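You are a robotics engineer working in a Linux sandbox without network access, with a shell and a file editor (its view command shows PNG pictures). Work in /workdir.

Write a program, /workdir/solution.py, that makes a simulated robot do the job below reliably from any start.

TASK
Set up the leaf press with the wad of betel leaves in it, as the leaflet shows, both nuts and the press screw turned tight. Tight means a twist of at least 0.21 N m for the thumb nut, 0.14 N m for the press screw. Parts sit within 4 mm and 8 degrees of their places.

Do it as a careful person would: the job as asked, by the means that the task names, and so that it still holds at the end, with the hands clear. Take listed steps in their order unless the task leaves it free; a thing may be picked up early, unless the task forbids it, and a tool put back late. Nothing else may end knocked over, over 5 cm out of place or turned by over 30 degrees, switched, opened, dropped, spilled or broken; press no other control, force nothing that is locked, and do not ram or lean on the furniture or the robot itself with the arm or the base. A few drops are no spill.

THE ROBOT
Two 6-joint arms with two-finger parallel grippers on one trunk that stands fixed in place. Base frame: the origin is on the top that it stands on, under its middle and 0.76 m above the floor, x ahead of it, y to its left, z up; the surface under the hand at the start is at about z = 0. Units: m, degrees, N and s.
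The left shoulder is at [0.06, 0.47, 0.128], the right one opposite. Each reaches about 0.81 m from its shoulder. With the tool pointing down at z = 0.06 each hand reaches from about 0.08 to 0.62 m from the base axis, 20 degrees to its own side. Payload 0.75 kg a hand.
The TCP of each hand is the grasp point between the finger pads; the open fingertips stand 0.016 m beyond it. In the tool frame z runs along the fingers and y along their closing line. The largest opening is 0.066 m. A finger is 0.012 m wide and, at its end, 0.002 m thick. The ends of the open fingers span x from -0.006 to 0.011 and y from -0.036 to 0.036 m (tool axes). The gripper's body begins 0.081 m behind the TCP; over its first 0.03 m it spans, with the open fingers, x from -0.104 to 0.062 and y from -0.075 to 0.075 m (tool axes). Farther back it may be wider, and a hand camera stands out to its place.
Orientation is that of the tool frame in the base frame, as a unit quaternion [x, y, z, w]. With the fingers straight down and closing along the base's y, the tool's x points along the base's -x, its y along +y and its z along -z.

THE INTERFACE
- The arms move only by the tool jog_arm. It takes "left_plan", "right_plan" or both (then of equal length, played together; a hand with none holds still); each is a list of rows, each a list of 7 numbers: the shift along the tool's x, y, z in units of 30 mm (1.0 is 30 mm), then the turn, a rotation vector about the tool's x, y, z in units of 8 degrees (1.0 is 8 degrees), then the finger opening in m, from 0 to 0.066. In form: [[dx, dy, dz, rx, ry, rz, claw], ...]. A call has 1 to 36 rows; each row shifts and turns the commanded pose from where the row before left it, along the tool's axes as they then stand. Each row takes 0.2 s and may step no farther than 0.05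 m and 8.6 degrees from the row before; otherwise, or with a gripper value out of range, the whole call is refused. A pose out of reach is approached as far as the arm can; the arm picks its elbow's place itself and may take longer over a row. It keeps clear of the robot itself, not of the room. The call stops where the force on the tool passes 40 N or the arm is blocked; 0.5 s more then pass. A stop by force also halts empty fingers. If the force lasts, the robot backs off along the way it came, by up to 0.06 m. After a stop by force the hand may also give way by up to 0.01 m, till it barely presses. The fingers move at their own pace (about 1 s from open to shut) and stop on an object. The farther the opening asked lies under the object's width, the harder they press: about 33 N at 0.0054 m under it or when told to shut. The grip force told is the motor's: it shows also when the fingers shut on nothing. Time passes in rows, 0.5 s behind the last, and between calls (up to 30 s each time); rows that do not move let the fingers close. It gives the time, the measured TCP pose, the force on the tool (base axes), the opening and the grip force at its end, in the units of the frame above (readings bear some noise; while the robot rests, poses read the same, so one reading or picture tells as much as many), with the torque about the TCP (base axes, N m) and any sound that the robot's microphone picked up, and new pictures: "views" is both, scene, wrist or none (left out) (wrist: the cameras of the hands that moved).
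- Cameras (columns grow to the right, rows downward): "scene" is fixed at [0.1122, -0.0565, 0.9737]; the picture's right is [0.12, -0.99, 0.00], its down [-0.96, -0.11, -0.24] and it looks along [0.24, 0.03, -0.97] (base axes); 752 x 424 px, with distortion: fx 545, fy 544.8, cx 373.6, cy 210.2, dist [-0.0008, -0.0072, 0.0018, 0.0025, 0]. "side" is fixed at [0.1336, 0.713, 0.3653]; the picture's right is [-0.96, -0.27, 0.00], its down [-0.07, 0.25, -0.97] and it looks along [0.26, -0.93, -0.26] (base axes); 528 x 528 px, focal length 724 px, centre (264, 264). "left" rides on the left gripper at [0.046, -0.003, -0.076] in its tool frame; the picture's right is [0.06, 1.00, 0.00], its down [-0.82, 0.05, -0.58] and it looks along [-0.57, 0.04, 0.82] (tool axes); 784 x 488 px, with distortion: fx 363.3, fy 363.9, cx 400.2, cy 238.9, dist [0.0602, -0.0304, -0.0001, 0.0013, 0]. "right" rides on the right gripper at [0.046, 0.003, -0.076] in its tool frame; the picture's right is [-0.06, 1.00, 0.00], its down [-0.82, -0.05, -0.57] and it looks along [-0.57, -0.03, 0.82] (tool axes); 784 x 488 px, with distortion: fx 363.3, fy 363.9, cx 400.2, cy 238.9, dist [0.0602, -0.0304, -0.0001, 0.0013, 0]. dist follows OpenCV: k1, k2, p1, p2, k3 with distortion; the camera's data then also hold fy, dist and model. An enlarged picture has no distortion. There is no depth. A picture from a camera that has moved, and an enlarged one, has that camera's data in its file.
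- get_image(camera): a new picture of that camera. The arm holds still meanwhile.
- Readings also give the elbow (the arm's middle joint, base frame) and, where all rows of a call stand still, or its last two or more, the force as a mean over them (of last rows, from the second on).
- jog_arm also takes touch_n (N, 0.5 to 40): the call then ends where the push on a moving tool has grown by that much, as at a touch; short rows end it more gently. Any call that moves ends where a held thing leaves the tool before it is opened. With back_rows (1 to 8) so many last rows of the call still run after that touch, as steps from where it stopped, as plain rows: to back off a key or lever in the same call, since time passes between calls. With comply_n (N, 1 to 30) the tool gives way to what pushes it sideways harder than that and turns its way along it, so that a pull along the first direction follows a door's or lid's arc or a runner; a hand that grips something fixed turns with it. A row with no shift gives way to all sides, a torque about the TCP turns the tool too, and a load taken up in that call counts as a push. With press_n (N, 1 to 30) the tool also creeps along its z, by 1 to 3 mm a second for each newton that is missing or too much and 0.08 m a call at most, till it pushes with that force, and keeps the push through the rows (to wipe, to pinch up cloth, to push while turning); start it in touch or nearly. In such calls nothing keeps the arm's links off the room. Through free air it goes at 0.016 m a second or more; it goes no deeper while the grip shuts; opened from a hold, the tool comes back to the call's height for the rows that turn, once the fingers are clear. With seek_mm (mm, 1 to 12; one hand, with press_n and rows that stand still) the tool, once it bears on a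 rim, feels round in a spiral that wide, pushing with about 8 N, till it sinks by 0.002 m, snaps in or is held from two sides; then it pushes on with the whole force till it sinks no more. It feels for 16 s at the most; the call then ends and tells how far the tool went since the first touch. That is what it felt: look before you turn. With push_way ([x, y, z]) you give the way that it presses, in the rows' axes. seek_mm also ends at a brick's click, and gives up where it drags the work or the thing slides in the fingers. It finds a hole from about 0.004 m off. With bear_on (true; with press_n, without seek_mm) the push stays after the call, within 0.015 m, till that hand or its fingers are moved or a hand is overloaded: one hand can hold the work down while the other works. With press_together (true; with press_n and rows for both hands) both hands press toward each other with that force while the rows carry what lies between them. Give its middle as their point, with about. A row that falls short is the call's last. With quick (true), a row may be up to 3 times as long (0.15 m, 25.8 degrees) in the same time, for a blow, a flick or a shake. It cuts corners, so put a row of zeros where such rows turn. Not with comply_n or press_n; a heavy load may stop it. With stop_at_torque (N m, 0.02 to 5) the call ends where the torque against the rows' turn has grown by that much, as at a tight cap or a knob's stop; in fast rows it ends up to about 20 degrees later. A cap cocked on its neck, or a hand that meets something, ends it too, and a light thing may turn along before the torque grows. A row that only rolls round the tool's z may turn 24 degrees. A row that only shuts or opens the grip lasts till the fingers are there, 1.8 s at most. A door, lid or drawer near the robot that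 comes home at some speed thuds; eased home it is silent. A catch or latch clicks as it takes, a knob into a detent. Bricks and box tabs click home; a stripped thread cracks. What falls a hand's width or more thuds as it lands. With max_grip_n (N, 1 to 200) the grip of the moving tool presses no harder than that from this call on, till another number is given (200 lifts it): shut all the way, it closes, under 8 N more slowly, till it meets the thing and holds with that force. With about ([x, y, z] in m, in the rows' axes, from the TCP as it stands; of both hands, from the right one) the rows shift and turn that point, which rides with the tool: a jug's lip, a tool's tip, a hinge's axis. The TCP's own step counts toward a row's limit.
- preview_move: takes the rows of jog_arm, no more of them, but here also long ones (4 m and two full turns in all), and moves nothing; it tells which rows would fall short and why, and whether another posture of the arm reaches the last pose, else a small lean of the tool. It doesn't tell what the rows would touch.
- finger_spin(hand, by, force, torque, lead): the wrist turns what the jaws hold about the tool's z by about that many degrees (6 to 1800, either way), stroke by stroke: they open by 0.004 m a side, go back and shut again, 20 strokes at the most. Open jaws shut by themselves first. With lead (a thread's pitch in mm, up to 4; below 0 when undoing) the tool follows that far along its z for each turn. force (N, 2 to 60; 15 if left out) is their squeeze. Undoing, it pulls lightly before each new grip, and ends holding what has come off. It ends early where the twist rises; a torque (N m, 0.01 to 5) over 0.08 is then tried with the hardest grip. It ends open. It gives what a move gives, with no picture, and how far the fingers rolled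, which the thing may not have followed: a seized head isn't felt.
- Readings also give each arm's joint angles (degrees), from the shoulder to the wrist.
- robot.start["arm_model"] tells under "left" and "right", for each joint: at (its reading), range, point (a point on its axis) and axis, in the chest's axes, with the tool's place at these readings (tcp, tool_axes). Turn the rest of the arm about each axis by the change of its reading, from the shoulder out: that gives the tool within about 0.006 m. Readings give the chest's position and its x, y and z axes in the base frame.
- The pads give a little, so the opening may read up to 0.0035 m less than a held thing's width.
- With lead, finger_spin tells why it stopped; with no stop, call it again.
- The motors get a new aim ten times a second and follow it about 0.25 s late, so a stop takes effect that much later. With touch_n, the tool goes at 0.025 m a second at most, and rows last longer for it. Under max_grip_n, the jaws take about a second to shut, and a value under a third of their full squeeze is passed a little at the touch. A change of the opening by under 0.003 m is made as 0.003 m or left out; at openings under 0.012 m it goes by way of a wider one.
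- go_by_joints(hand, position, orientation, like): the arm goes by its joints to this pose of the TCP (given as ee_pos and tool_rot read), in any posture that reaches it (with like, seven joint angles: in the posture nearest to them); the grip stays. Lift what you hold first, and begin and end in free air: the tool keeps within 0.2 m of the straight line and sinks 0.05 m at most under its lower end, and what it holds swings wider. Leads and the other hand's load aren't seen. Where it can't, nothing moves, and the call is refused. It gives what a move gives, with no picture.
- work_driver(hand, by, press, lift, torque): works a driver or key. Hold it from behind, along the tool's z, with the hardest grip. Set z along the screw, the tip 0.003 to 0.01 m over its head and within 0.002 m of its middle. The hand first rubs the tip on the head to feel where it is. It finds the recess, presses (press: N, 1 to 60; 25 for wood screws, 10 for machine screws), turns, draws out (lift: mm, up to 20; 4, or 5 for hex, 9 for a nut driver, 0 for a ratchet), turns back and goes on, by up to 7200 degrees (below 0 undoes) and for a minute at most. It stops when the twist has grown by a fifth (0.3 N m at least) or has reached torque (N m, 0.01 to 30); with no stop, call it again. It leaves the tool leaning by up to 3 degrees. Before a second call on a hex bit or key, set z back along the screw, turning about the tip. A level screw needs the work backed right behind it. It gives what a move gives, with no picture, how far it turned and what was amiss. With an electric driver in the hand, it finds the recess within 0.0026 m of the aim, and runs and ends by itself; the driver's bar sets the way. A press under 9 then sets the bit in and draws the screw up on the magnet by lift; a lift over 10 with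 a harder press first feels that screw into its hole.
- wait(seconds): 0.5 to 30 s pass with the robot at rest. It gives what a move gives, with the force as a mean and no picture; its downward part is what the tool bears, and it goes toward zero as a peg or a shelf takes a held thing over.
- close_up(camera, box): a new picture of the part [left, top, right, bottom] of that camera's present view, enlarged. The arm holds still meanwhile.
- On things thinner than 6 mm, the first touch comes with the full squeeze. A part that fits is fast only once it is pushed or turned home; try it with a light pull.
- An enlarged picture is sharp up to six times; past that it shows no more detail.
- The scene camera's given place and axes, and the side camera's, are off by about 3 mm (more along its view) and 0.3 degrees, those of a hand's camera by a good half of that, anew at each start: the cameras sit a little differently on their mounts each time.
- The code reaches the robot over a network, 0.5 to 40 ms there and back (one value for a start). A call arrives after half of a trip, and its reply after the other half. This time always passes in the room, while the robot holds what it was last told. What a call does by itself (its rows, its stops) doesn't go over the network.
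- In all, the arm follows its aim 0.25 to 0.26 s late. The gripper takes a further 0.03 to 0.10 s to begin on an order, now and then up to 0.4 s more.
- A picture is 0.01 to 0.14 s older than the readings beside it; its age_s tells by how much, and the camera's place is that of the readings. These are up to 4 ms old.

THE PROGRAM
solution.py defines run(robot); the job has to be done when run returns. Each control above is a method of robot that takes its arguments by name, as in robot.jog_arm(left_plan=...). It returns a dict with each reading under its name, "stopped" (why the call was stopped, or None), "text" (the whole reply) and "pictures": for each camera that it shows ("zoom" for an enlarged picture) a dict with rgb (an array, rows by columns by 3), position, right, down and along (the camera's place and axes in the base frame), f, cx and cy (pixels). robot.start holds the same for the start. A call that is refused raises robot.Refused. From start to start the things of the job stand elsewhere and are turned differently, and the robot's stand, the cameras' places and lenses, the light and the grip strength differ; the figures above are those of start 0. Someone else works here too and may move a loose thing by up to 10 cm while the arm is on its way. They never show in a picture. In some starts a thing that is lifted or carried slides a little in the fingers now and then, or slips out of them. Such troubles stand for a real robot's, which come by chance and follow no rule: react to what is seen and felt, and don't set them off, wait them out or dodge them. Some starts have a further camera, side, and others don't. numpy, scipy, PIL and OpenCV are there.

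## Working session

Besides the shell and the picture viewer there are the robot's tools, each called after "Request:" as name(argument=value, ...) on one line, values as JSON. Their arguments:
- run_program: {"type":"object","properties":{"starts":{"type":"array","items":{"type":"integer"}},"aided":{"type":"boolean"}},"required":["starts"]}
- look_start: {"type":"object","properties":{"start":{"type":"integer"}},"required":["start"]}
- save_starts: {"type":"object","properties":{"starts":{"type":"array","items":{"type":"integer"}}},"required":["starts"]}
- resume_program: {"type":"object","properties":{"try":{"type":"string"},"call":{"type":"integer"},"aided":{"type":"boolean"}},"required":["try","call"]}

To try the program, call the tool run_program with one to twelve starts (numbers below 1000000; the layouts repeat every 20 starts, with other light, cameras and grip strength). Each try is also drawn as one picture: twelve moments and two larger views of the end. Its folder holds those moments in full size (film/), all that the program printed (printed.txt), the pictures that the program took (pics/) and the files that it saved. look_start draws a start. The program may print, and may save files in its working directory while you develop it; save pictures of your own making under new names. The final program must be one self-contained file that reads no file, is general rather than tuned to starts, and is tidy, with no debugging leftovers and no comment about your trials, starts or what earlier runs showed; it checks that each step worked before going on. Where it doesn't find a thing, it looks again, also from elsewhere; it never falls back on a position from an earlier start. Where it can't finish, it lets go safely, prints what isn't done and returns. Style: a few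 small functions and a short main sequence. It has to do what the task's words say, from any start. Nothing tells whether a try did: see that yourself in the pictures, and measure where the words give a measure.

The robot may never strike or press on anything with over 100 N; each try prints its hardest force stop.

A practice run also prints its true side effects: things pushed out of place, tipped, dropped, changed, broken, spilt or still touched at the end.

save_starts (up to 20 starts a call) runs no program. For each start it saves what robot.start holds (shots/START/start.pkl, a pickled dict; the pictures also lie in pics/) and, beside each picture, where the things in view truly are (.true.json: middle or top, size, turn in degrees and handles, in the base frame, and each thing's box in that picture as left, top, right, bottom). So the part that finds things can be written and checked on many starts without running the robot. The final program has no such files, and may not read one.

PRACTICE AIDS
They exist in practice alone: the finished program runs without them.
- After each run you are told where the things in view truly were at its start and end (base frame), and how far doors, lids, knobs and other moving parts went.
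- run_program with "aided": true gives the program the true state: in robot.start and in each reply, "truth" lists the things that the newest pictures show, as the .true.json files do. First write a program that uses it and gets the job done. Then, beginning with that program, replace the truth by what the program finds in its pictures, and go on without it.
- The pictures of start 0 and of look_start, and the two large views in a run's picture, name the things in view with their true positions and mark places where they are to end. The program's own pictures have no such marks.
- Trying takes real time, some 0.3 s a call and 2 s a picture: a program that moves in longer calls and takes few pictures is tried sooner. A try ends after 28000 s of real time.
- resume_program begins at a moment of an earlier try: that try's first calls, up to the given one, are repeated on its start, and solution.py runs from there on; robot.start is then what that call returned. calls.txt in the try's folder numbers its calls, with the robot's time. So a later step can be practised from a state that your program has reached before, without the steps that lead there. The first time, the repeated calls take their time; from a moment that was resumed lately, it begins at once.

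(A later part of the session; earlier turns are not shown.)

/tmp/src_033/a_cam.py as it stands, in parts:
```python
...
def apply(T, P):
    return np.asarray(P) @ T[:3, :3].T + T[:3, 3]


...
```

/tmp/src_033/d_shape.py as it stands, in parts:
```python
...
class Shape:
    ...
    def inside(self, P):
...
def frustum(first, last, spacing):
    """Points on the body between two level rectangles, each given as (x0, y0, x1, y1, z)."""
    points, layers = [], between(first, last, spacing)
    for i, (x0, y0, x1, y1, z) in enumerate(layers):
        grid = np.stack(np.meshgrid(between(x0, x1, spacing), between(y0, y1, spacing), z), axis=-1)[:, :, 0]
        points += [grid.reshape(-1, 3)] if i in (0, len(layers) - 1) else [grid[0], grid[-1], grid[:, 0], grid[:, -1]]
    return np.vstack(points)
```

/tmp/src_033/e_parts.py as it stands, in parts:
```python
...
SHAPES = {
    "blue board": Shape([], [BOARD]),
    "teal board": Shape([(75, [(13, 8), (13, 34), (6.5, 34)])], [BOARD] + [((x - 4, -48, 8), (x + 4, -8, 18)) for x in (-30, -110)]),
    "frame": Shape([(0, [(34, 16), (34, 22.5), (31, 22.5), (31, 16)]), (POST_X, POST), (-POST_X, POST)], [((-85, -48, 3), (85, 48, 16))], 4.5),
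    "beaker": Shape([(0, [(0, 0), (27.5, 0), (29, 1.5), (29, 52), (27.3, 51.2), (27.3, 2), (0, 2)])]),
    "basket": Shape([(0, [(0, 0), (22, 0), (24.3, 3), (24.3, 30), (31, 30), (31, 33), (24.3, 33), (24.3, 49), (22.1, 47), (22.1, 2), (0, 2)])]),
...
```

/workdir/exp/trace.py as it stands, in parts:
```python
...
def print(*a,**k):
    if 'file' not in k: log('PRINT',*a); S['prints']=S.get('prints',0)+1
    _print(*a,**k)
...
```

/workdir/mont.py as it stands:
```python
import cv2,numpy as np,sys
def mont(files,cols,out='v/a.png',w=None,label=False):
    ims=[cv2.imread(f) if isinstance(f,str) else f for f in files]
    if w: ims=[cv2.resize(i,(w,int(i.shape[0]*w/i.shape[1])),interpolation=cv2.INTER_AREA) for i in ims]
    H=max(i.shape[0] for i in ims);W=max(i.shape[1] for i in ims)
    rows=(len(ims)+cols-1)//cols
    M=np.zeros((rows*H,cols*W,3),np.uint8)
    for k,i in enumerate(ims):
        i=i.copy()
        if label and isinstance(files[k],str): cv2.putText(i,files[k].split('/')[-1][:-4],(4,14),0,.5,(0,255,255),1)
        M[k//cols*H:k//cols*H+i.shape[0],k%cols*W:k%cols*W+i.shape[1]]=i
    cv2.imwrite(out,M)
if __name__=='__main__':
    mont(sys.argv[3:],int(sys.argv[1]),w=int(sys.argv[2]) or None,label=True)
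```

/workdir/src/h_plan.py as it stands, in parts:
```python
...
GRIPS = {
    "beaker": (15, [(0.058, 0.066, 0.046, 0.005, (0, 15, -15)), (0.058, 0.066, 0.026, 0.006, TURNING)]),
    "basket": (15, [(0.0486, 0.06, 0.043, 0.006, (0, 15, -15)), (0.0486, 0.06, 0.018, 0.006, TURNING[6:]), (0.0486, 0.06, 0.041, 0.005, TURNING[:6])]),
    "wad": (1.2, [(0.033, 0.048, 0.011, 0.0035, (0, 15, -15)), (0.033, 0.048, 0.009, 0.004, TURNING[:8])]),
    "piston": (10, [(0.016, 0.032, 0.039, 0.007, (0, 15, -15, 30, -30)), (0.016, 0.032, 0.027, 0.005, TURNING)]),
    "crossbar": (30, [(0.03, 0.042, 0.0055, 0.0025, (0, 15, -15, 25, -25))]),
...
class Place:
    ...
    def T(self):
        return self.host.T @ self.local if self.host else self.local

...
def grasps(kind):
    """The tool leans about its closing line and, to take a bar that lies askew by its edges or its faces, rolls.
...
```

```bash
cd /workdir && cat src/i_bench.py; cat exp/trace.py
```

```text
# the least scores of a fit to a thing on the table, and to one in the fingers
FOUND = {"blue board": 0.22, "teal board": 0.22, "frame": 0.22, "crossbar": 0.3, "basket": 0.32, "beaker": 0.33, "piston": 0.27,
         "wad": 0.2, "screw": 0.26, "nut": 0.22}
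HELD = {"crossbar": 0.3, "basket": 0.27, "beaker": 0.24, "piston": 0.18, "wad": 0.13, "screw": 0.3, "nut": 0.2}
SLEEVE = (0.075, 0, 0.034)
AROUND = 0.005 * np.vstack([np.zeros(3), np.eye(3), -np.eye(3)])
GRIPPED = np.array([0.002, 0.002, 0.0001, 0.02, 0.02, 0.03])
SLID = np.array([0.003, 0.001, 0.003, 0.03, 0.12, 0.03])
FAST = np.array([0.0004, 0.0004, 1e-4, 1e-4, 1e-4, 0.003])
SIDEWAYS = np.array([0.003, 0.003, 1e-4, 1e-4, 1e-4, 1e-4])


class Bench:
    """The robot at its table, and what it knows of the things there. One arm is busy at a time; the other is parked."""

    def __init__(self, robot):
        self.robot, self.arms = robot, [Arm(robot, side) for side in ("left", "right")]
        self.boards = [Thing("blue board"), Thing("teal board")]
        self.frame = Thing("frame")
        self.parts = [Thing(kind) for kind in ("crossbar", "basket", "beaker", "piston", "wad", "screw", "nut", "nut")]
        self.busy = self.scene = self.first = self.cloth = None

    def known(self, without=None):
        return [thing for thing in [*self.boards, self.frame, *self.parts] if thing.T is not None and thing is not without]

    def room(self, without=None):
        return Room(self.known(without), self.cloth.dishes if self.cloth else np.zeros((0, 2)))

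    def around(self, thing):
        """The shapes and poses of what may hide the thing."""
        others = [(other.shape, other.T) for other in self.known(thing) if other not in self.boards]
        return others + [(arm.held.shape, arm.tool @ arm.held.in_hand) for arm in self.arms if arm.held]

    def shift(self, thing, T):
        """Notes a new pose; what is seated goes along with the frame."""
        for part in self.parts:
            if part.seated and thing is self.frame:
                part.T = T @ inv(thing.T) @ part.T
        thing.T = T

    def begin(self):
        for arm in self.arms:
            arm.follow(joint_line([arm.q, arm.true.solve(arm.parking)]))
        self.survey()
        for part in self.parts:
            part.T = next(iter(self.search(part, self.scene, self.room().between_boards, fallen=False)), None)
        self.first, self.cloth = self.scene[0], Cloth(self.scene, self.known())

    def survey(self):
        """Takes the scene camera's pictures with both arms parked, and finds the boards and the frame in them."""
        self.use(None)
        for _ in range(3):
            whole = View(self.robot.get_image(camera="scene")["pictures"]["scene"], self.first and self.first.white)
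            pieces = [close_up(self.robot, "scene", whole, np.array([x, y, 0]), 0.135) for x in (0.2, 0.42) for y in (-0.22, 0, 0.22)]
            self.scene = [whole] + [view for view in pieces if view]
            if all([self.place(thing) for thing in (*self.boards, self.frame)]):
                return
        raise Trouble("the frame and the boards aren't to be seen")

    def place(self, thing):
        """Finds a board or the frame in the scene camera's pictures. A pose that they bear out stays, as the hands' are sharper."""
        if thing.T is not None:
            T, score, _ = best_fit(thing.kind, [thing.T], self.scene[1:], self.around(thing))
            if score > FOUND[thing.kind] and np.linalg.norm(apply(T, thing.shape.points) - thing.points, axis=1).max() < 0.008:
                return True
        T = find_board(thing.kind, self.scene[1:]) if thing in self.boards else next(iter(self.search(thing, self.scene, least=1)), None)
        if T is not None:
            self.shift(thing, spun(T, np.pi) if thing is self.frame and thing.T is not None and T[:3, 0] @ thing.T[:3, 0] < 0 else T)
        return thing.T is not None

    def candidates(self, thing, views, where, fallen=True, count=4):
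        """Groups of poses that the thing may have in these pictures from one eye, away from the other parts."""
        taken = [part.middle for part in self.parts if part.T is not None and thing not in (part, self.frame)] + thing.not_at
        taken += [apply(self.boards[1].T, SLEEVE)] if thing.kind == "nut" else []
        eye = views[0].eye

        def allowed(P):
            rays, ok = unit(P - eye), where(P) & ~np.any([near(arm.told.shoulder, 0.14)(P) for arm in self.arms], axis=0)
            if thing.kind == "crossbar":
                ok &= (abs(apply(inv(self.frame.T), P)[..., :2]) > self.frame.shape.boxes[0, 1, :2]).any(axis=-1)
            for spot in taken:
                ok &= rays @ unit(spot - eye) < np.cos(0.016 / np.linalg.norm(spot - eye))
            return ok
        return guesses(thing.kind, views, allowed, count, fallen)

    def search(self, thing, views, where=near(UP, 1), fallen=True, least=0.65):
        """The poses at which something looks like the thing in these pictures from one eye, the likeliest first."""
        found = []
        for tries in self.candidates(thing, views, where, fallen):
            middle = apply(tries[0], thing.shape.middle)
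            sharp = [view for border in (120, 60, 20) for view in views[1:] if view.shows(middle, border)][:1]
            T, score, sight = best_fit(thing.kind, tries, sharp or views[:1], self.around(thing))
            found.append((T, score * min(1, sight / 0.6) * (0.7 if views[1:] and not sharp else 1)))
        return self.likely(thing, found, least, 0.012)

    def likely(self, thing, fits, least, slack):
        """Of these poses and scores, the poses that fit well enough and that the thing can rest in; the best first, and upright counts."""
        room, steepest = thing in self.parts and self.room(thing), max(LOOKS[thing.kind][3], default=0) + 25
        fits = sorted(fits, key=lambda result: -result[1] * (1.15 if result[0][2, 2] > 0.5 else 1))
        return [T for T, score, *_ in fits if score > least * FOUND[thing.kind] and np.degrees(np.arccos(np.clip(T[2, 2], -1, 1))) < steepest
                and (not room or thing.at_seat(T) or room.bears(apply(T, thing.shape.points), slack))]

    def use(self, arm):
        """Parks the other arm. An arm learns from high up where it truly is before it goes near anything."""
        if self.busy not in (None, arm):
            self.busy.travel(self.busy.parking, self.room())
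        self.busy, views = arm, []
        for x in (0.15, 0.3, 0.1, 0.4, 0.2) if arm else ():
            if not arm.placed:
                views += self.look_at(np.array([x, self.frame.T[1, 3], 0]), 0.4, views)
        if arm and not arm.placed:
            raise Trouble(f"the {arm.side} hand's camera finds no bearings")

    def look_at(self, point, distance, unlike=()):
        """The busy hand's picture of the point, in a list that is empty where it can't get one."""
        arm, room = self.busy, self.room()
        T = viewpoint(arm, room, point, distance, unlike)
        if T is None:
            return []
        arm.travel(T, room)
        if not arm.held and arm.claw < OPEN:
            arm.fingers(OPEN)
        return [arm.look(self.cloth)]

    def look_round(self, point, distance, count):
        """Pictures of the point from several sides, by the nearer hand if it can."""
        for arm in sorted(self.arms, key=lambda arm: abs(arm.told.shoulder[1] - point[1]) - 0.12 * (arm is self.busy)):
            self.use(arm)
            views = []
            for _ in range(count):
                views += self.look_at(point, distance, views)
            if views:
                return views
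        return []

    def confirm(self, thing, views):
        """Fits a thing again where it was; what stands fast stays close to that, unless another pose fits clearly better.
        False where these pictures should show it there and don't."""
        fixed, others = thing.seated or thing not in self.parts, self.around(thing)
        T, score, sight = best_fit(thing.kind, [thing.T], views, others, ON_TABLE if fixed else LOOSE)
        kept = refit(thing.kind, thing.T, views, FAST, (0.0008, 0.0005, 0.0004), others)
        if fixed and score < 1.3 * kept[1]:
            T, score, sight = kept
        if score > FOUND[thing.kind] and sight > (0.1 if T is kept[0] else 0.3):
            self.shift(thing, T)
        return score > 0.65 * FOUND[thing.kind] or sight < 0.5

    def sight(self, place, view):
        """Fits the place's host again, and for a thread the stud or the hole itself."""
        for host in dict.fromkeys([self.frame, place.host]):
            if not self.confirm(host, [view]):
                raise Moved(f"the {host.kind} has moved")
        if self.busy.held.kind in THREADS:
            mouth = Detail(host.shape, place.local[:3, 3] + UP * place.rim)
            fits = [fit(mouth, pose(p=(x, y, 0)) @ host.T, [view], SIDEWAYS, (0.001, 0.0005, 0.0003, 0.0002), self.around(host), host.T)
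                    for x in (0, 0.002, -0.002) for y in (0, 0.002, -0.002)]
            T, found, sight = max(fits, key=lambda result: result[1] - 30 * np.linalg.norm(gap(result[0], host.T)))
            if found > 0.4 and sight > 0.6:
                self.shift(host, T)

    def inspect(self, part, least):
        """Finds the part's exact pose near where it is thought to be, and checks on its neighbours. False if it isn't there."""
        spot, results = part.middle, []
        views = self.look_round(np.r_[spot[:2], part.points[:, 2].max()], 0.17, 2)
        if views:
            groups = [[pose(p=shift) @ part.T for shift in AROUND]]
            groups += [tries for view in views for tries in self.candidates(part, [view], near(spot, 0.07), count=1)]
            results = [best_fit(part.kind, tries, views, self.around(part)) for tries in groups]
        found = self.likely(part, results, least, 0.007)
        part.T, part.views, part.not_at = (found[0], views, []) if found else (None, [], part.not_at + [spot])
        for thing in self.known(part) if views else ():
            if not thing.seated and np.linalg.norm(thing.middle - spot) < 0.17 and not self.confirm(thing, views):
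                if thing not in self.parts:
                    raise Moved(f"the {thing.kind} has moved")
                thing.T = next(iter(self.search(thing, views[-1:], near(thing.middle, 0.12), least=1.1)), thing.T)
        return part.T is not None

    def sightings(self, part):
        """Poses that the part may have: where it was, where the scene has changed, in its seat, elsewhere between the boards,
        and wherever else the hands' cameras show something like it."""
        yield part.T
        self.survey()
        changed, room = changes(self.scene[0], self.first), self.room()
        fresh = self.search(part, self.scene, changed)
        yield from fresh[:1] + [part.seat.T] + fresh[1:5]
        yield from self.search(part, self.scene, room.between_boards)[:3]
        for y in np.linspace(*room.sides, 4):
            for x in (0.15, 0.3, 0.45):
                for view in self.look_round(np.array([x, y, 0]), 0.28, 1):
                    yield from self.search(part, [view], lambda P: changed(P) | room.between_boards(P), least=1)[:1]

    def find(self, part):
        """Makes sure of the part's pose."""
        for count, part.T in enumerate(self.sightings(part)):
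            if part.T is None or any(np.linalg.norm(part.middle - spot) < 0.012 for spot in part.not_at):
                part.T = None
            elif self.inspect(part, least=1 if count else 0.8):
                return
        part.not_at = []
        raise Trouble(f"the {part.kind} isn't to be found")

    def check_hand(self, carried=True):
        """A picture of the busy hand, by which the part's pose in its fingers is fitted anew.
        One picture tells little of the depth, so that is kept unless the part shows to have slid."""
        arm, part = self.busy, self.busy.held
        view = arm.look(self.cloth)
        own = copy.copy(view)
        own.T = arm.eye

        def slid(shifts, turns):
            pivot, turns = pose(p=(PADS, 0, 0.01)), (0,) if part.kind == "wad" else turns
            return best_fit(part.kind, [nudge(pivot, np.r_[x, 0, z, 0, a, 0]) @ inv(pivot) @ part.in_hand
                                        for x, z in shifts for a in turns], [own], spread=SLID)
        T, score, _ = slid([(0, 0), (0, 0.004)], (0, 0.2, -0.2))
        seen = [unit(apply(place, part.shape.middle) - own.eye) for place in (T, part.in_hand)]
        if score < 1.3 * HELD[part.kind]:
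            T, score, _ = slid([(x, z) for x in (0, 0.005, -0.005) for z in (0, 0.005, -0.005, 0.01)], np.linspace(-0.75, 0.75, 7))
        elif not carried or (np.linalg.norm(seen[0] - seen[1]) < 0.012 and np.linalg.norm(gap(T, part.in_hand)[3:]) < 0.06):
            kept, kept_score, _ = best_fit(part.kind, [part.in_hand], [own], spread=GRIPPED)
            T = kept if kept_score > 0.8 * score else T
        if score > HELD[part.kind]:
            part.in_hand = T
        else:
            part.askew = True
        return view
import pickle,time,sys,os,traceback
LOG=open('log.txt','w'); KEEP=[]; S=dict(calls=0,truth=[],bench=None,part=None,ease=None,t0=time.process_time())
np.set_printoptions(suppress=True,precision=1,linewidth=200,floatmode='fixed',sign=' ')
NAMES={'leaf press frame':'frame','juice beaker':'beaker','strainer basket':'basket','betel leaf wad':'wad','piston':'piston','crossbar':'crossbar','thumb nut':'nut','press screw':'screw','strainer board':'blue board','crossbar board':'teal board'}
def log(*a): print(f"{S['calls']:3d}",*a,file=LOG,flush=True)
def v3(v): return '['+' '.join(f'{x:.1f}' for x in v)+']'
def fmt(T): return 'None' if T is None else f"{v3(T[:3,3]*1000)} t{np.degrees(np.arccos(np.clip(T[2,2],-1,1))):.0f} y{np.degrees(np.arctan2(T[1,0],T[0,0])):.0f}"
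def fg(d): return v3(d[:3]*1000)+v3(np.degrees(d[3:]))
def truths(*only): return '; '.join(f"{NAMES[t['name']]} {[round(v*1000) for v in t['centre']]} y{t['yaw']:.0f} t{t.get('tilt',0):.0f}" for t in S['truth'] if NAMES.get(t['name']) in only)
class Proxy:
    def __init__(s,r): s.r=r; s.start=r.start; s.Refused=r.Refused
    def __getattr__(s,name):
        def call(**k):
            if S['calls']>S.get('cap',1100) or S.get('prints',0)>S.get('pcap',9): raise SystemError('dev cap')
            r=getattr(s.r,name)(**k); S['calls']+=1; S['clock']=r.get('clock',S.get('clock',0))
            if r.get('truth') and r.get('pictures'): S['truth']=r['truth']
            extra={a:b for a,b in r.items() if b and a not in('text','pictures','truth','clock') and not a.startswith(('left_','right_','chest')) and 'joints allow' not in a and not a.startswith(('stopped in','stops so far'))}
            if name=='finger_spin' and not S.get('spun'): S['spun']=1; log(r['text'][-700:])
            if extra: log('   !',name,{a:b for a,b in k.items() if 'plan' not in a},extra)
            return r
        return call
def wrap(owner,name,after=None,before=None):
    f=owner[name] if isinstance(owner,dict) else getattr(owner,name)
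    def g(*a,**k):
        caller=sys._getframe(1).f_code.co_name
        if caller=='<genexpr>': caller=sys._getframe(2).f_code.co_name
        m=before(*a,**k) if before else None
        r=f(*a,**k)
        if after: after(r,m,caller,*a,**k)
        return r
    if isinstance(owner,dict): owner[name]=g
    else: setattr(owner,name,g)
G=globals()
def after_look(v,b,c,arm,cloth):
    B=S['bench']; log('  look',arm.side[0],c,'learnt' if S.get('learnt') else 'NOT learnt',fg(gap(arm.tool,b)),'|',truths(S['part'].kind if S['part'] else '',*(['frame'] if c in('sits','grip') and S['part'].kind in THREADS else [])))
    KEEP.append(dict(call=S['calls'],side=arm.side,T=v.T,white=v.white,eye=arm.eye,width=arm.width,things=[(t.kind,t.T) for t in B.known()],held=arm.held and (arm.held.kind,arm.held.in_hand),truth=S['truth']))
wrap(Arm,'look',after_look,lambda arm,c:arm.tool)
wrap(Arm,'learn',lambda r,*a:S.update(learnt=r))
FITS=[]
def after_fit(r,m,c,kind,tries,views,*a,**k):
    if c in('search','inspect'): FITS.append((r[1],fmt(r[0]))); return
    if c=='confirm' and (r[1]>.25 and np.linalg.norm(gap(r[0],tries[0])[:3])<.001 or r[2]<.3): return
    if c=='slid' and len(tries)<8 and np.linalg.norm(gap(r[0],tries[0])[:3])<.0015 and r[1]>.3: return
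    log('   fit',c,kind,f'{r[1]:.2f}/{r[2]:.2f}',fg(gap(r[0],tries[0])),len(tries))
def fits():
    best=sorted(FITS,reverse=True); FITS.clear(); return ' '.join(f'{s:.2f}' for s,_ in best[:4])+(' best '+best[0][1] if best else '')
wrap(Bench,'search',lambda r,m,c,B,t,*a,**k:(log('   search',c,t.kind,fits(),f'-> {len(r)}'),FITS.extend(m)),lambda *a,**k:(FITS[:],FITS.clear())[0])
wrap(G,'best_fit',after_fit)
MOUTH=[]
wrap(G,'fit',lambda r,m,c,sh,T,*a,**k:isinstance(sh,Detail) and MOUTH.append(r[1:]))
wrap(Bench,'sight',lambda r,m,c,B,pl,v:(log('   sight',fg(gap(pl.T,m)),'mouth %.2f/%.2f'%max(MOUTH) if MOUTH else ''),MOUTH.clear()),lambda B,pl,v:pl.T)
def lean(T): return f"lean {np.degrees(np.arctan2(-T[0,2]*0+np.hypot(T[0,2],T[1,2]),-T[2,2])):.0f} h{apply(T,UP*TIPS)[2]*1000:.0f}"
wrap(G,'route',lambda r,m,c,arms,room,th:log(' route',th.kind,r[0].side,lean(r[1].T),'SEAT' if r[2] is th.seat else 'stand '+fmt(r[2].T),f'{time.process_time()-m:.1f}s'),lambda *a:time.process_time())
def ease_before(arm,goal,way=-UP,point=(0,0,.02),**k): S['ease']=(goal,point,way,[]); return S['calls']
def ease_after(r,m,c,arm,goal,way=-UP,point=(0,0,.02),**k):
    steps=S['ease'][3]; S['ease']=None
    log('  ease',f'left {r*1000:.1f}',fg(gap(goal@pose(p=point),arm.tool@pose(p=point))),' '.join(steps))
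wrap(Arm,'ease',ease_after,ease_before)
def play_after(r,m,c,arm,rows,**k):
    if S['ease']:
        goal,point,way,steps=S['ease']; d=gap(goal@pose(p=point),arm.tool@pose(p=point))[:3]; l=d@way
        steps.append(f'{l*1000:.1f}/{np.linalg.norm(d-l*way)*1000:.1f}/{arm.force[2]:.0f}')
wrap(Arm,'play',play_after)
wrap(Arm,'travel',lambda r,m,c,arm,goal,room:log('  travel',arm.side[0],c,v3(goal[:3,3]*1000),f'tilt {np.degrees(np.arccos(min(1,-goal[2,2]))):.0f} miss',fg(gap(goal,arm.tool))))
wrap(Arm,'fingers',lambda r,m,c,arm,o,f=None:log('  fingers',c,f'{o*1000:.0f} -> {arm.width*1000:.1f}',arm.reply[arm.side+'_finger_force'],fg(gap(arm.tool,m))),lambda arm,*a:arm.tool)
wrap(Arm,'seek',lambda r,m,c,arm:log('  seek moved',fg(gap(arm.tool,m))),lambda arm:arm.tool)
wrap(Bench,'inspect',lambda r,m,c,B,p,**k:log(' inspect',p.kind,fits(),'lost:',[q.kind for q in B.parts if q.T is None]))
wrap(Bench,'survey',lambda r,m,c,B:log(' survey',c,truths(*NAMES.values())))
wrap(Arm,'roll',lambda r,m,c,arm,a,**k:log('  roll',c,f'{np.degrees(a):.0f} J6 {np.degrees(arm.q[5]):.1f} twist {arm.twist:.2f} w{arm.width*1000:.1f} F',v3(arm.force),v3((arm.tool-m)[:3,3]*1000),'STOP'*r),lambda arm,*a,**k:arm.tool)
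wrap(G,'sits',lambda r,m,c,B,p:log(' sits',p.kind,r))
class Pick(pickle.Pickler):
    def persistent_id(s,o):
        if isinstance(o,Proxy): return 'robot'
        if isinstance(o,type) and G.get(o.__name__) is o and o.__name__!='Rotation': return 'class:'+o.__name__
        if isinstance(o,Shape): return 'shape:'+[k for k,v in SHAPES.items() if v is o][0]
        if isinstance(o,Cloth) and not getattr(s,'all',0): return 'cloth'
        if isinstance(o,View): o.slopes=o.greens=None
def thaw(path,robot,cloth=None):
    class Un(pickle.Unpickler):
        def persistent_load(s,i): return robot if i=='robot' else cloth if i=='cloth' else G[i[6:]] if i.startswith('class') else SHAPES[i[6:]]
    return Un(open(path,'rb')).load()
def checkpoint(B):
    if not os.path.exists('cloth.pkl'):
        p=Pick(open('cloth.pkl','wb')); p.all=1; p.dump((B.cloth,B.scene))
    C=copy.copy(B); C.scene=C.first=None
    for a in B.arms: a.reply=None
    for t in B.parts:
        if t.seated: t.views=[]
    Pick(open(f"ck{S['calls']}.pkl",'wb')).dump(C)
def mount_before(B,p):
    S['part']=p; checkpoint(B); log('=== MOUNT',p.kind,f"t {S.get('clock',0):.0f}",f"cpu {time.process_time()-S['t0']:.0f}s")
wrap(G,'mount',None,mount_before)
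wrap(G,'tighten',None,lambda B,p:(checkpoint(B),log('=== TIGHTEN',p.kind)))
_print=print
def print(*a,**k):
    if 'file' not in k: log('PRINT',*a); S['prints']=S.get('prints',0)+1
    _print(*a,**k)
RESUME=None
_run=run; _init=Bench.__init__; _begin=Bench.begin; _steps=steps
def run(robot):
    robot=Proxy(robot)
    def init(B,r):
        S['bench']=B
        if not RESUME: return _init(B,r)
        cloth,scene=thaw(f'/workdir/runs/{RESUME[0]}/cloth.pkl',r)
        B.__dict__.update(thaw(f'/workdir/runs/{RESUME[0]}/ck{RESUME[1]}.pkl',r,cloth).__dict__); B.scene=scene; B.first=scene[0]; S['calls']=RESUME[1]
        Bench.begin=lambda B:None
        G['steps']=lambda B:[p for p in _steps(B) if not p.seated]
    Bench.__init__=init
    try: _run(robot)
    except SystemError: log('DEV CAP'); _print('dev cap')
    except Exception:
        log(traceback.format_exc()); raise
    finally: pickle.dump(KEEP,open('keep.pkl','wb')); log('END',f"cpu {time.process_time()-S['t0']:.0f}s mem",__import__('resource').getrusage(0).ru_maxrss//1024)
```

```bash
cd /workdir && cat src/j_job.py
```

```text
STROKE = np.radians(142)
WRIST_FRICTION = 0.14
ON_THREAD = np.array([0.002, 0.002, 0.001, 0.01, 0.01, 0.01])
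PROBES = 0.0012 * np.array([(0, 0, 0), (0, 0, 0), (0, 1, 0), (0, -1, 0), (1, 0, 0), (-1, 0, 0)])


def approach(bench, arm, part, grasp, lift=0.03):
    """Brings the open hand up to the part and makes sure that it is still there. Gives the tool's pose for the grasp."""
    bench.use(arm)
    spin, was = best_spin(arm, grasp, bench.room(part), part, lift=lift)[1], part.middle
    tool, arm.claw = spun(part.T, spin) @ grasp.T, grasp.opening
    arm.travel(arm.toward(tool, backed(tool, 0.035)), bench.room())
    view, others = arm.look(bench.cloth), bench.around(part)
    T, score, _ = best_fit(part.kind, [part.T], [view], others)
    if score < 0.55 * FOUND[part.kind] or np.linalg.norm(np.cross(apply(T, part.shape.middle) - was, unit(was - view.eye))) > 0.005:
        raise Trouble(f"the {part.kind} isn't where it was")
    part.T = refit(part.kind, part.T, part.views + [view], LOOSE, (0.0008, 0.0004, 0.0003), others)[0]
    return spun(part.T, spin) @ grasp.T


def clasp(arm, part, grasp, tool, force=None):
    """Feels its way to this tool pose and shuts the fingers on the part."""
    if arm.ease(tool, way=tool[:3, 2], within=0.0013) > 0.003:
        raise Trouble(f"the fingers don't get round the {part.kind}")
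    arm.relax()
    arm.fingers(0, force or GRIPS[part.kind][0])
    if abs(arm.width - grasp.width) > 0.006:
        raise Trouble(f"the fingers missed the {part.kind}")


def pick(bench, part):
    room = bench.room(part)
    part.askew = part.kind == "wad" and np.ptp(room.ground(part.points)) > 0.003
    arm, grasp, _ = route(bench.arms, room, part)
    tool = approach(bench, arm, part, grasp)
    clasp(arm, part, grasp, tool)
    arm.held, part.in_hand = part, inv(pose(tool[:3, :3], arm.tool[:3, 3])) @ part.T
    part.origin, part.T = Place(part.T), None
    bench.check_hand(carried=False)
    arm.go(lifted(arm.tool, 0.05))


def watch(bench, place):
    """Fits the held part and its place in one picture. Trouble where it has slid so far that its way has to be planned anew."""
    part = bench.busy.held
    before, view = part.in_hand, bench.check_hand()
    slide = np.linalg.norm(part.in_hand - before, axis=0)
    if slide[2] > 0.1 or slide[3] > 0.005 or (part.askew and place is part.seat):
        raise Trouble(f"the {part.kind} has slid in the fingers")
    if place.host:
        bench.sight(place, view)


def down(arm, T, height, **how):
    """Feels its way with the held part to this height over the pose T, and gives the height that it has got to."""
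    return arm.ease(lifted(T, height) @ inv(arm.held.in_hand), point=arm.held.in_hand[:3, 3], **how) + height


def sink(arm, place, T, steer=0.8):
    """Lets the held part down into its place. False where it stays on the rim."""
    fall, entry = place.fall(held_grasp(arm)), place.rim - 0.004
    if entry > max(fall, 0.003) and down(arm, T, entry, steer=steer) > entry + 0.0025:
        return False
    bears = place.snug or not place.host
    return down(arm, T, fall or (-0.004 if bears else -0.0015), steer=steer / 4 if bears and not fall else steer) < max(fall + 0.0025, 0.55 * place.rim)


def lower(bench, arm, place):
    """Brings the held part over the place, lines it up by the hand's pictures and lowers it till it bears.
    A nut that misses has felt how high its stud truly is. After further misses it aims a little to each side."""
    bench.use(arm)
    part = arm.held
    spin = best_spin(arm, held_grasp(arm), bench.room(), part, place)[1]
    target = lambda: spun(place.T @ pose(p=PROBES[place.misses % len(PROBES)]), spin)
    arm.travel(arm.toward(*(lifted(target(), place.rim + height) @ inv(part.in_hand) for height in (0, 0.028))), bench.room())
    watch(bench, place)
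    down(arm, target(), place.rim + 0.012)
    watch(bench, place)
    down(arm, target(), place.rim + 0.003, within=0.001 if place.host else 0.003)
    went_in = sink(arm, place, target()) or not place.host
    if not went_in and part.kind == "crossbar":
        arm.seek()
        went_in = sink(arm, place, target(), steer=0)
    if went_in and place.snug:
        bench.check_hand()
        went_in = gap(arm.tool @ part.in_hand, place.T)[2] < 0.55 * place.rim and (arm.tool @ part.in_hand)[2, 2] > np.cos(0.15)
    if not went_in:
        place.misses += 1
        if part.kind == "nut":
            bench.shift(bench.frame, lifted(bench.frame.T, np.clip(gap(arm.tool @ part.in_hand, place.T)[2] - place.rim, -0.002, 0.002)))
        raise Trouble(f"the {part.kind} doesn't go in")


def put(bench, arm, place):
    """Sets the held part down at the place. The fingers part by a hair first, so that it stays upright."""
    part = arm.held
    lower(bench, arm, place)
    arm.relax()
    arm.held, part.T = None, place.T
    for wider in (0.0035, 0.0065):
        arm.fingers(arm.width + wider)
    arm.go(backed(arm.tool, 0.035))


def wrench(arm, twist):
    """Turns on in small steps till the wrist bears well over this twist. False if the fingers slip or the part turns on."""
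    start = arm.tool
    for _ in range(14):
        arm.roll(np.radians(2), rest=2)
        if arm.twist > 1.25 * twist + WRIST_FRICTION:
            return True
        if np.linalg.norm(gap(arm.tool, start)[:3]) > 0.003:
            break
    return False


def turning_hold(bench, part):
    """The arm and the grasp from above that suit best to turn the part."""
    room = bench.room(part)
    holds = [(arm, grasp) for grasp in grasps(part.kind) if grasp.lean < 10 for arm in bench.arms]
    efforts = [best_spin(arm, grasp, room, part, lift=0)[0] + grasp.cost + 0.1 * grasp.lean for arm, grasp in holds]
    if min(efforts) == np.inf:
        raise Trouble(f"no hand can turn the {part.kind}")
    return holds[np.argmin(efforts)]


def tighten(bench, part):
    """Runs a nut or the screw down its thread with the wrist's axis on its own, stroke by stroke.
    Where it meets resistance, takes it deep between the pads with the hardest grip, and pulls it tight."""
    (arm, grasp), (_, pitch, twist) = turning_hold(bench, part), THREADS[part.kind]
    axis, start = approach(bench, arm, part, grasp, lift=0) @ pose(p=(PADS, 0, 0)), part.middle

    def grip(angle, offset, force=None):
        arm.roll(angle - arm.q[5], rest=1)
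        part.T = best_fit(part.kind, [part.T], [arm.look(bench.cloth)], bench.around(part), ON_THREAD)[0]
        tool = spun(pose(axis[:3, :3], axis[:3, 3] + part.middle - start), angle - arm.true.solve(axis)[5])
        clasp(arm, part, grasp, tool @ pose(p=offset), force)

    def release():
        arm.relax()
        arm.fingers(grasp.opening)

    for _ in range(14):
        grip(-STROKE, (-0.0005, 0, 0))
        stopped = arm.roll(2 * STROKE, pace=8, may_stop=True, stop_at_torque=0.1)
        part.T = lifted(part.T, -pitch * (arm.q[5] + STROKE) / (2 * np.pi))
        release()
        if stopped:
            grip(arm.q[5] - np.radians(15), (-PADS, 0, 0.002), 200)
            tight = wrench(arm, twist)
            release()
            if tight:
                return arm.go(backed(arm.tool, 0.035))
    raise Trouble(f"the {part.kind} doesn't come tight")


def sits(bench, part):
    """Looks whether the part is where it belongs in the end: the wad anywhere in the basket, a nut or the screw well down its thread."""
    travel = THREADS.get(part.kind, [0])[0]
    home = lambda: lifted(part.seat.T, -travel)
    views = [bench.busy.look(bench.cloth)] + bench.look_round(apply(home(), 2 * part.shape.middle), 0.2, 1)
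    if not bench.confirm(bench.frame, views):
        raise Moved("the frame has moved")
    tries = [lifted(home(), height) for height in np.arange(0, travel + 0.001, 0.003)]
    T, score, _ = best_fit(part.kind, tries, views, bench.around(part), ON_THREAD if travel else LOOSE)
    off, slack = gap(T, home())[:3], (0.015, 0.015) if part.kind == "wad" else (0.006, max(0.004, 0.6 * travel))
    part.seated = score > 0.55 * FOUND[part.kind] and np.all([np.linalg.norm(off[:2]), abs(off[2])] < np.array(slack)) and T[2, 2] > np.cos(0.14)
    part.T = nudge(home(), np.r_[off[:2], 0, 0, 0, 0]) if part.seated else part.T
    return part.seated


def move(bench, part):
    """One move of the part toward its seat."""
    if not any(arm.held for arm in bench.arms):
        bench.find(part)
        there = part.at_seat(part.T)
        if there and part.kind in THREADS:
            tighten(bench, part)
            if not sits(bench, part):
                raise Trouble(f"the {part.kind} is tight before it is down")
        elif part.kind == "wad" and np.linalg.norm(part.middle - apply(part.seat.T, part.shape.middle)) < 0.016:
            part.seated = True
        if part.seated or (there and sits(bench, part)):
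            return
        pick(bench, part)
    arm, _, place = route(bench.arms, bench.room(), part)
    put(bench, arm, place)
    if place is part.seat and part.kind not in THREADS:
        sits(bench, part)


def back_off(bench):
    """Gets the busy hand clear of whatever it is at, with empty fingers opened."""
    arm = bench.busy
    if arm:
        arm.relax()
        if not arm.held:
            arm.fingers(max(arm.claw, arm.width + 0.01))
        if arm.tool[2, 3] < 0.23:
            arm.go(lifted(arm.tool, 0.05) if arm.held else backed(arm.tool, 0.05))


def mount(bench, part):
    """Brings the part to its seat, and tries again where a move doesn't work."""
    troubles, last = [], None
    for _ in range(20):
        try:
            if last:
                back_off(bench)
            if isinstance(last, Moved):
                bench.survey()
            last = None
            move(bench, part)
        except Trouble as trouble:
            last = trouble
            troubles.append(str(trouble))
            if troubles.count(str(trouble)) == len(PROBES):
                raise
            print(f"Trying again: {trouble}.")
        if part.seated:
            return
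    raise Trouble(f"the {part.kind} can't be brought to its seat")


def withdraw(bench):
    """Sets down what is held and parks the hands."""
    back_off(bench)
    for arm in bench.arms:
        if arm.held:
            room, grasp, part = bench.room(), held_grasp(arm), arm.held
            put(bench, arm, min([part.origin] + stands(room, part.kind), key=lambda place: best_spin(arm, grasp, room, part, place)[0]))
    bench.use(None)


def steps(bench):
    """The parts in the leaflet's order, each with its seat. A nut's and the screw's is the start of the thread."""
    crossbar, basket, beaker, piston, wad, screw, nut, other_nut = bench.parts
    beaker.seat = Place(pose(p=(0, 0, 0.016)), bench.frame, rim=0.0065)
    basket.seat = Place(pose(p=(0, 0, 0.0385)), bench.frame, rim=0.03)
    wad.seat = Place(pose(p=(0, 0, 0.002)), basket, rim=0.047, floor=0.049)
    piston.seat = Place(pose(p=(0, 0, 0.0197)), basket, rim=0.029)
    crossbar.seat = Place(pose(p=(0, 0, 0.117)), bench.frame, rim=0.026, snug=True)
    nut.seat = Place(pose(p=(-0.062, 0, 0.134)), bench.frame, rim=0.009, snug=True)
    other_nut.seat = Place(pose(p=(0.062, 0, 0.134)), bench.frame, rim=0.009, snug=True)
    screw.seat = Place(pose(), crossbar, rim=0.014, snug=True)
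    return [beaker, basket, wad, piston, crossbar, nut, other_nut, screw]


def run(robot):
    bench = Bench(robot)
    parts = steps(bench)
    try:
        bench.begin()
        for part in parts:
            mount(bench, part)
    except Trouble as trouble:
        print(f"Stopped: {trouble}. Not done: " + ", ".join(part.kind for part in parts if not part.seated))
    for _ in range(3):
        try:
            return withdraw(bench)
        except Trouble as trouble:
            print(f"The hands aren't parked yet: {trouble}.")
```

```bash
cd /workdir && cat lg; grep -n "MOUNT\|PRINT" runs/033_start58/log.txt; tail -n 22 runs/033_start58/log.txt | cut -c1-260; cat t_dbg.py; sed -n 1,200p dev.py
```

```text
#!/bin/bash
# usage: lg run from to
grep -v "! jog_arm {[^}]*} {\"[a-z]* joints allow a turn about the tool's z of\": \[[-0-9., ]*\]}$" /workdir/runs/$1/log.txt | awk -v a=${2:-0} -v b=${3:-99999} '$1+0>=a && $1+0<=b' | grep -v "${SKIP:-zzzz}" | sed "s/\"[a-z]* joints allow a turn about the tool's z of\": \[[-0-9., ]*\]//" | cut -c1-${W:-230}
11:  9 === MOUNT beaker t 8 cpu 33s
48: 45 === MOUNT basket t 87 cpu 44s
83: 86 === MOUNT wad t 140 cpu 55s
120:124 === MOUNT piston t 186 cpu 64s
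155:165 === MOUNT crossbar t 237 cpu 73s
198:210 === MOUNT nut t 311 cpu 92s
323:363 === MOUNT nut t 577 cpu 122s
349:390 PRINT Trying again: the nut doesn't go in.
353:394 PRINT Trying again: the nut has slid in the fingers.
365:413 PRINT Trying again: the nut doesn't go in.
377:426 PRINT Trying again: the nut doesn't go in.
389:439 PRINT Trying again: the nut doesn't go in.
500:570 === MOUNT screw t 904 cpu 158s
509:576 PRINT Trying again: no way to bring the screw to its place.
516:583 PRINT Trying again: no way to bring the screw to its place.
523:590 PRINT Trying again: no way to bring the screw to its place.
530:597 PRINT Trying again: no way to bring the screw to its place.
537:604 PRINT Stopped: no way to bring the screw to its place. Not done: screw
587   travel r look_at [278.5 -102.5 106.1] tilt 0 miss [-1.0 0.6 -2.4][-0.3 -0.3 -0.7]
588   look r look_at learnt [0.2 -0.1 -0.0][-0.0 -0.0 -0.0] | screw [245, -70, 18] y146 t81
589   travel r look_at [241.2 -133.4 87.9] tilt 17 miss [-1.6 1.1 -3.6][-0.6 -0.1 -0.9]
590   look r look_at learnt [0.3 0.4 0.2][0.0 -0.1 -0.0] | screw [245, -70, 18] y146 t81
590  inspect screw 0.40 0.40 0.24 0.13 best [231.9 -93.4 12.9] t81 y146 lost: []
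590 PRINT Trying again: no way to bring the screw to its place.
592   fingers back_off 76 -> 65.9 0.0 [0.2 0.2 0.3][0.0 0.0 0.0]
594   travel r look_at [241.3 -116.9 106.4] tilt 0 miss [-0.6 1.5 -2.4][-0.3 0.0 -0.7]
595   look r look_at learnt [0.3 -0.2 -0.1][-0.1 -0.1 -0.0] | screw [245, -70, 18] y146 t81
596   travel r look_at [287.2 -91.9 106.4] tilt 0 miss [-0.5 0.4 -2.0][0.1 -0.2 -0.4]
597   look r look_at learnt [-0.8 -0.2 0.1][-0.0 0.2 -0.1] | screw [245, -70, 18] y146 t81
597  inspect screw 0.38 0.38 0.38 0.38 best [231.7 -93.3 13.0] t81 y146 lost: []
597 PRINT Trying again: no way to bring the screw to its place.
599   fingers back_off 76 -> 65.9 0.0 [-0.1 -0.1 0.1][0.0 0.1 -0.0]
601   travel r look_at [287.1 -91.9 106.3] tilt 0 miss [-1.4 -1.1 -1.5][-0.2 -0.3 -0.8]
602   look r look_at learnt [-0.1 0.0 0.1][0.0 0.0 0.0] | screw [245, -70, 18] y146 t81
603   travel r look_at [259.1 -131.4 88.0] tilt 17 miss [0.4 0.5 -3.0][-0.5 -0.1 -0.9]
604   look r look_at learnt [0.4 0.4 -0.0][0.0 -0.1 0.0] | screw [245, -70, 18] y146 t81
604  inspect screw 0.40 0.40 0.39 0.15 best [231.5 -93.1 12.8] t81 y145 lost: []
604 PRINT Stopped: no way to bring the screw to its place. Not done: screw
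604 DEV CAP
604 END cpu 247s mem 394
# why no route: t_dbg.py RUN ck call
from dev import *
run,ck,call=sys.argv[1],int(sys.argv[2]),int(sys.argv[3])
L={k['call']:(k,g) for k,g in looks(run)}; k,g=L[call]
B,order=thawed(run,ck); part=[p for p in order if not p.seated][0]; kind=part.kind
B.shift(B.frame,pose(B.frame.T[:3,:3],B.frame.T[:3,3]*(1,1,0)))
arm=[a for a in B.arms if a.side==k['side']][0]
if k['held']: arm.held,part.in_hand,part.T,arm.width=part,k['held'][1],None,k['width']
else: part.T=min([T for a,T in k['things'] if a==kind],key=lambda T:np.linalg.norm(T[:3,3]-(part.T if part.T is not None else T)[:3,3]))
room=B.room(part); print(fmt(part.T))
def why(arm,gr,T,tag):
    out=[]
    for a in part.spins(T,gr,2):
        tool=spun(T,a)@gr.T; P=apply(tool,gr.hand); d=P[:,2]-room.wider[room.cells(P)][:,0]
        out.append((room.clearance(P)==0,arm.strain(tool),f"{tag} {arm.side[0]} w{gr.width*1000:.0f} lean{gr.lean:.0f} tilt{np.degrees(np.arccos(-tool[2,2])):.0f} clear {room.clearance(P)} {d.min()*1000:.1f} at {np.round(gr.hand[d.argmin()]*1000)} strain {arm.strain(tool):.1f} seat {best_spin(arm,gr,room,part,part.seat)[0]:.1f}",-tool[2,2]))
    return min(out,key=lambda o:(o[1]==np.inf,o[0],-o[3]))
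if k['held']:
    gr=held_grasp(arm); print(gr.T,gr.lean)
    for pl in stands(room,kind): print(why(arm,gr,pl.T,fmt(pl.T))[2])
else:
    for gr in grasps(kind):
        for a in B.arms:
            w=why(a,gr,part.T,'')
            if a.side=='right' and gr.lean>80: print(w[2])
mont([draw(g(),[(part.shape,part.T)] if part.T is not None else [],z=1.5)],1)

a,gr,pl=route(B.arms,room,part); print(a.side,gr.width,gr.lean,fmt(pl.T))
import sys,pickle,json,glob,time,os
for f in sorted(glob.glob('/workdir/src/[a-y]_*.py')): exec(compile(open(f).read(),f,'exec'))
from mont import mont
np.set_printoptions(suppress=True,precision=2,linewidth=200,floatmode='fixed',sign=' ')
def draw(v,items,z=2,crop=False,txt=None):
    im=cv2.resize(v.rgb[:,:,::-1],None,fx=z,fy=z,interpolation=cv2.INTER_CUBIC)
    for sh,T in items:
        P,_=sh.edges(apply(inv(T),v.T[:3,3]),max(.0012,5/z*np.linalg.norm(T[:3,3]-v.T[:3,3])/v.K[0,0]))
        uv=(v.project(apply(T,P))+.5)*z-.5
        for p in np.round(uv).astype(int):
            if 0<=p[0]<im.shape[1]-1 and 0<=p[1]<im.shape[0]-1: im[p[1]:p[1]+2,p[0]:p[0]+2]=(255,0,255)
    if crop:
        c=(uv.min(0)+uv.max(0))/2; h=int((uv.max(0)-uv.min(0)).max()*.58)+4
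        im=cv2.getRectSubPix(im,(2*h,2*h),(float(int(c[0])+.5),float(int(c[1])+.5)))
        im=cv2.resize(im,(crop,crop),interpolation=cv2.INTER_AREA)
    if txt: cv2.putText(im,txt,(3,14),0,.45,(0,255,255),1)
    return im
def Rz(a): return rot([0,0,np.radians(a)])
def load(path):
    def un(o):
        if isinstance(o,(tuple,list)) and len(o)==2 and isinstance(o[0],str) and o[0]=='view':
            v=View.__new__(View); v.slopes=v.greens=None; v.__dict__.update(o[1]); v.white=getattr(v,'white',None) if hasattr(v,'white') else grey_of(v.rgb); return v
        if isinstance(o,(list,tuple)): return [un(x) for x in o]
        if isinstance(o,dict): return {k:un(v) for k,v in o.items()}
        return o
    return un(pickle.load(open(path,'rb')))
def looks(run):
    """(keep entry, View) for each hand look of a traced run"""
    K=pickle.load(open(f'/workdir/runs/{run}/keep.pkl','rb'))
    fs=[f for f in sorted(glob.glob(f'/workdir/runs/{run}/pics/*.json'),key=lambda f:int(os.path.basename(f).split('_')[0])) if f.endswith(('left.json','right.json')) and not os.path.basename(f).startswith('000')]
    fs=fs[-len(K):] if len(fs)>len(K) else fs
    for k,f in zip(K,fs):
        def get(k=k,f=f):
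            pic=json.load(open(f)); pic['rgb']=cv2.imread(f[:-4]+'png')[:,:,::-1]
            v=View(pic,k['white']); fi=Fingers(k['width'])
            for piece in fi.both(Fingers.WEDGE)+fi.both(Fingers.ROOT): v.cover(piece,3,k['eye'])
            v.T=k['T']; return v
        yield k,get
NAMES={'leaf press frame':'frame','juice beaker':'beaker','strainer basket':'basket','betel leaf wad':'wad','piston':'piston','crossbar':'crossbar','thumb nut':'nut','press screw':'screw','strainer board':'blue board','crossbar board':'teal board'}
def pic(f):
    p=json.load(open(f[:-4]+'.json' if f.endswith('.png') else f)); p['rgb']=cv2.imread(f.rsplit('.',1)[0]+'.png')[:,:,::-1]; return p
def surveys(run):
    """list of [whole, zooms...] per survey"""
    fs=sorted(glob.glob(f'/workdir/runs/{run}/pics/*.json'),key=lambda f:int(os.path.basename(f).split('_')[0])); out=[]; white=None
    for f in fs:
        b=os.path.basename(f)
        if b.startswith('000') or 'true' in b: continue
        if b.endswith('scene.json'): out.append([f])
        elif b.endswith('zoom.json'): out[-1].append(f)
    return out
def views_of(fs,white=None):
    w=View(pic(fs[0]),white); return [w]+[View(pic(f),w.white) for f in fs[1:]]
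def fake_bench(views):
    B=Bench.__new__(Bench); B.arms=fake_arms(); B.boards=[Thing("blue board"),Thing("teal board")]; B.frame=Thing('frame')
    B.parts=[Thing(k) for k in ("crossbar","basket","beaker","piston","wad","screw","nut","nut")]; B.scene=views; steps(B)
    for b in B.boards: b.T=find_board(b.kind,views[1:] or views)
    B.cloth=None; B.frame.T=B.search(B.frame,views)[0]; return B
def truth0(start): return json.load(open(f'/workdir/shots/{start%20}/pics/000_scene.true.json'))['things']
def fmt(T): return 'None' if T is None else f"{np.round(T[:3,3]*1000,1)} t{np.degrees(np.arccos(np.clip(T[2,2],-1,1))):.0f}"
def thawed(run,call):
    """the bench of a traced run at a checkpoint"""
    G=globals()
    def thaw(path,cloth=None):
        class Un(pickle.Unpickler):
            def persistent_load(s,i): return None if i=='robot' else cloth if i=='cloth' else G[i[6:]] if i.startswith('class') else SHAPES[i[6:]]
        return Un(open(path,'rb')).load()
    cloth,scene=thaw(f'/workdir/runs/{run}/cloth.pkl'); B=thaw(f'/workdir/runs/{run}/ck{call}.pkl',cloth); B.scene=scene; B.first=scene[0]
    if not hasattr(cloth,'dishes'): B.cloth=Cloth(scene,B.known())
    for t in B.parts: t.origin=None
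    return B,steps(B)
def near_truth(T,kind,truth):
    m=apply(T,SHAPES[kind].middle); d=[np.linalg.norm(m-t['centre']) for t in truth if NAMES.get(t['name'])==kind]
    return min(d)*1000 if d else np.nan
def fake_arms():
    class A: held=None
    out=[A(),A()]
    for a,y in zip(out,(.47,-.47)): a.told=Linkage(np.array([.06,y,.128]))
    return out
```

```bash
cd /workdir && cat > t_self.py <<'E'
from dev import *
F=frustum((-1.7,0,8.5,3,17),(-21,5,19,24,-36),.7)/1000
for kind in GRIPS:
    sh=SHAPES[kind]
    for g in grasps(kind):
        if g.cost>.9: continue
        out=[]
        for extra in (0,.002,.004,.008):
            f=F+(0,g.width/2+extra/2+.0002,0); P=apply(g.T,np.vstack([f,f*(1,-1,1)]))
            out.append(int(sh.inside(P).sum()))
        if out[1]: print(kind,f'w{g.width*1000:.0f} lean {g.lean:.0f} x-up {g.T[2,0]:.2f}',out)
E
./py t_self.py; ./py t_dbg.py 033_start58 570 604 | tail -22
```

```text
piston w16 lean 105 x-up 0.97 [38, 16, 4, 0]
piston w16 lean 120 x-up 0.87 [638, 554, 460, 284]
piston w16 lean 120 x-up -0.87 [270, 214, 150, 64]
piston w16 lean 135 x-up 0.71 [1062, 944, 852, 664]
piston w16 lean 135 x-up -0.71 [866, 778, 674, 480]
nut w16 lean 135 x-up 0.71 [178, 166, 134, 68]
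nut w16 lean 135 x-up -0.71 [154, 144, 120, 58]
nut w16 lean 150 x-up 0.50 [108, 108, 90, 44]
nut w16 lean 150 x-up -0.50 [88, 88, 78, 38]
screw w12 lean 90 x-up 1.00 [40, 18, 4, 0]
screw w12 lean 90 x-up -1.00 [140, 110, 86, 48]
screw w12 lean 105 x-up 0.97 [154, 114, 66, 0]
screw w12 lean 105 x-up -0.97 [112, 70, 38, 0]
screw w12 lean 120 x-up 0.87 [184, 148, 110, 0]
screw w12 lean 120 x-up -0.87 [188, 146, 98, 0]
screw w12 lean 135 x-up 0.71 [226, 186, 152, 0]
screw w12 lean 135 x-up -0.71 [220, 182, 144, 0]
 r w40 lean90 tilt9 clear 0 -19.2 at [-25.00  13.00 -75.00] strain 0.0 seat 11.5
 r w40 lean105 tilt28 clear 2 3.9 at [-3.00 32.00 17.00] strain 0.1 seat inf
 r w40 lean105 tilt28 clear 3 3.7 at [ 10.00 -32.00  17.00] strain 0.1 seat inf
 r w40 lean120 tilt42 clear 3 3.7 at [-3.00 32.00 17.00] strain 0.3 seat inf
 r w40 lean120 tilt42 clear 3 3.4 at [ 10.00 -32.00  17.00] strain 0.3 seat inf
 r w40 lean135 tilt56 clear 0 -9.0 at [-106.00   35.00 -105.00] strain 0.4 seat inf
 r w40 lean135 tilt56 clear 3 3.1 at [ 10.00  28.00  17.00] strain 0.4 seat inf
 r w12 lean120 tilt42 clear 0 -6.1 at [-3.00 17.00 17.00] strain 0.3 seat inf
 r w12 lean120 tilt42 clear 0 -4.4 at [ 10.00  18.00  13.00] strain 1.3 seat inf
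 r w12 lean135 tilt56 clear 0 -15.4 at [-106.00   35.00 -105.00] strain 0.5 seat inf
 r w12 lean135 tilt56 clear 0 -7.1 at [ 64.00  14.00 -74.00] strain 1.4 seat inf
 r w12 lean150 tilt70 clear 0 -54.0 at [-106.00   35.00 -105.00] strain 1.4 seat inf
 r w12 lean150 tilt70 clear 0 -27.7 at [ 64.00   7.00 -74.00] strain 2.1 seat inf
 r w12 lean90 tilt17 clear 1 9.3 at [-3.00 16.00 17.00] strain 0.5 seat 1.9
 r w12 lean90 tilt9 clear 4 2.6 at [ -57.00   18.00 -105.00] strain 0.0 seat 12.3
 r w12 lean105 tilt28 clear 4 8.1 at [-3.00 16.00 17.00] strain 0.1 seat inf
 r w12 lean105 tilt24 clear 4 11.8 at [ 10.00  13.00  17.00] strain 0.1 seat inf
 r w12 lean120 tilt42 clear 4 6.7 at [-8.00 22.00  2.00] strain 0.3 seat inf
 r w12 lean120 tilt42 clear 4 7.2 at [ 10.00  16.00  17.00] strain 1.3 seat inf
 r w12 lean135 tilt56 clear 0 -9.9 at [-106.00   35.00 -105.00] strain 0.4 seat inf
 r w12 lean135 tilt56 clear 4 4.4 at [ 12.00 -22.00   2.00] strain 0.4 seat inf
right 0.012 90.0 [ 244.60   56.10  117.00] t0
```

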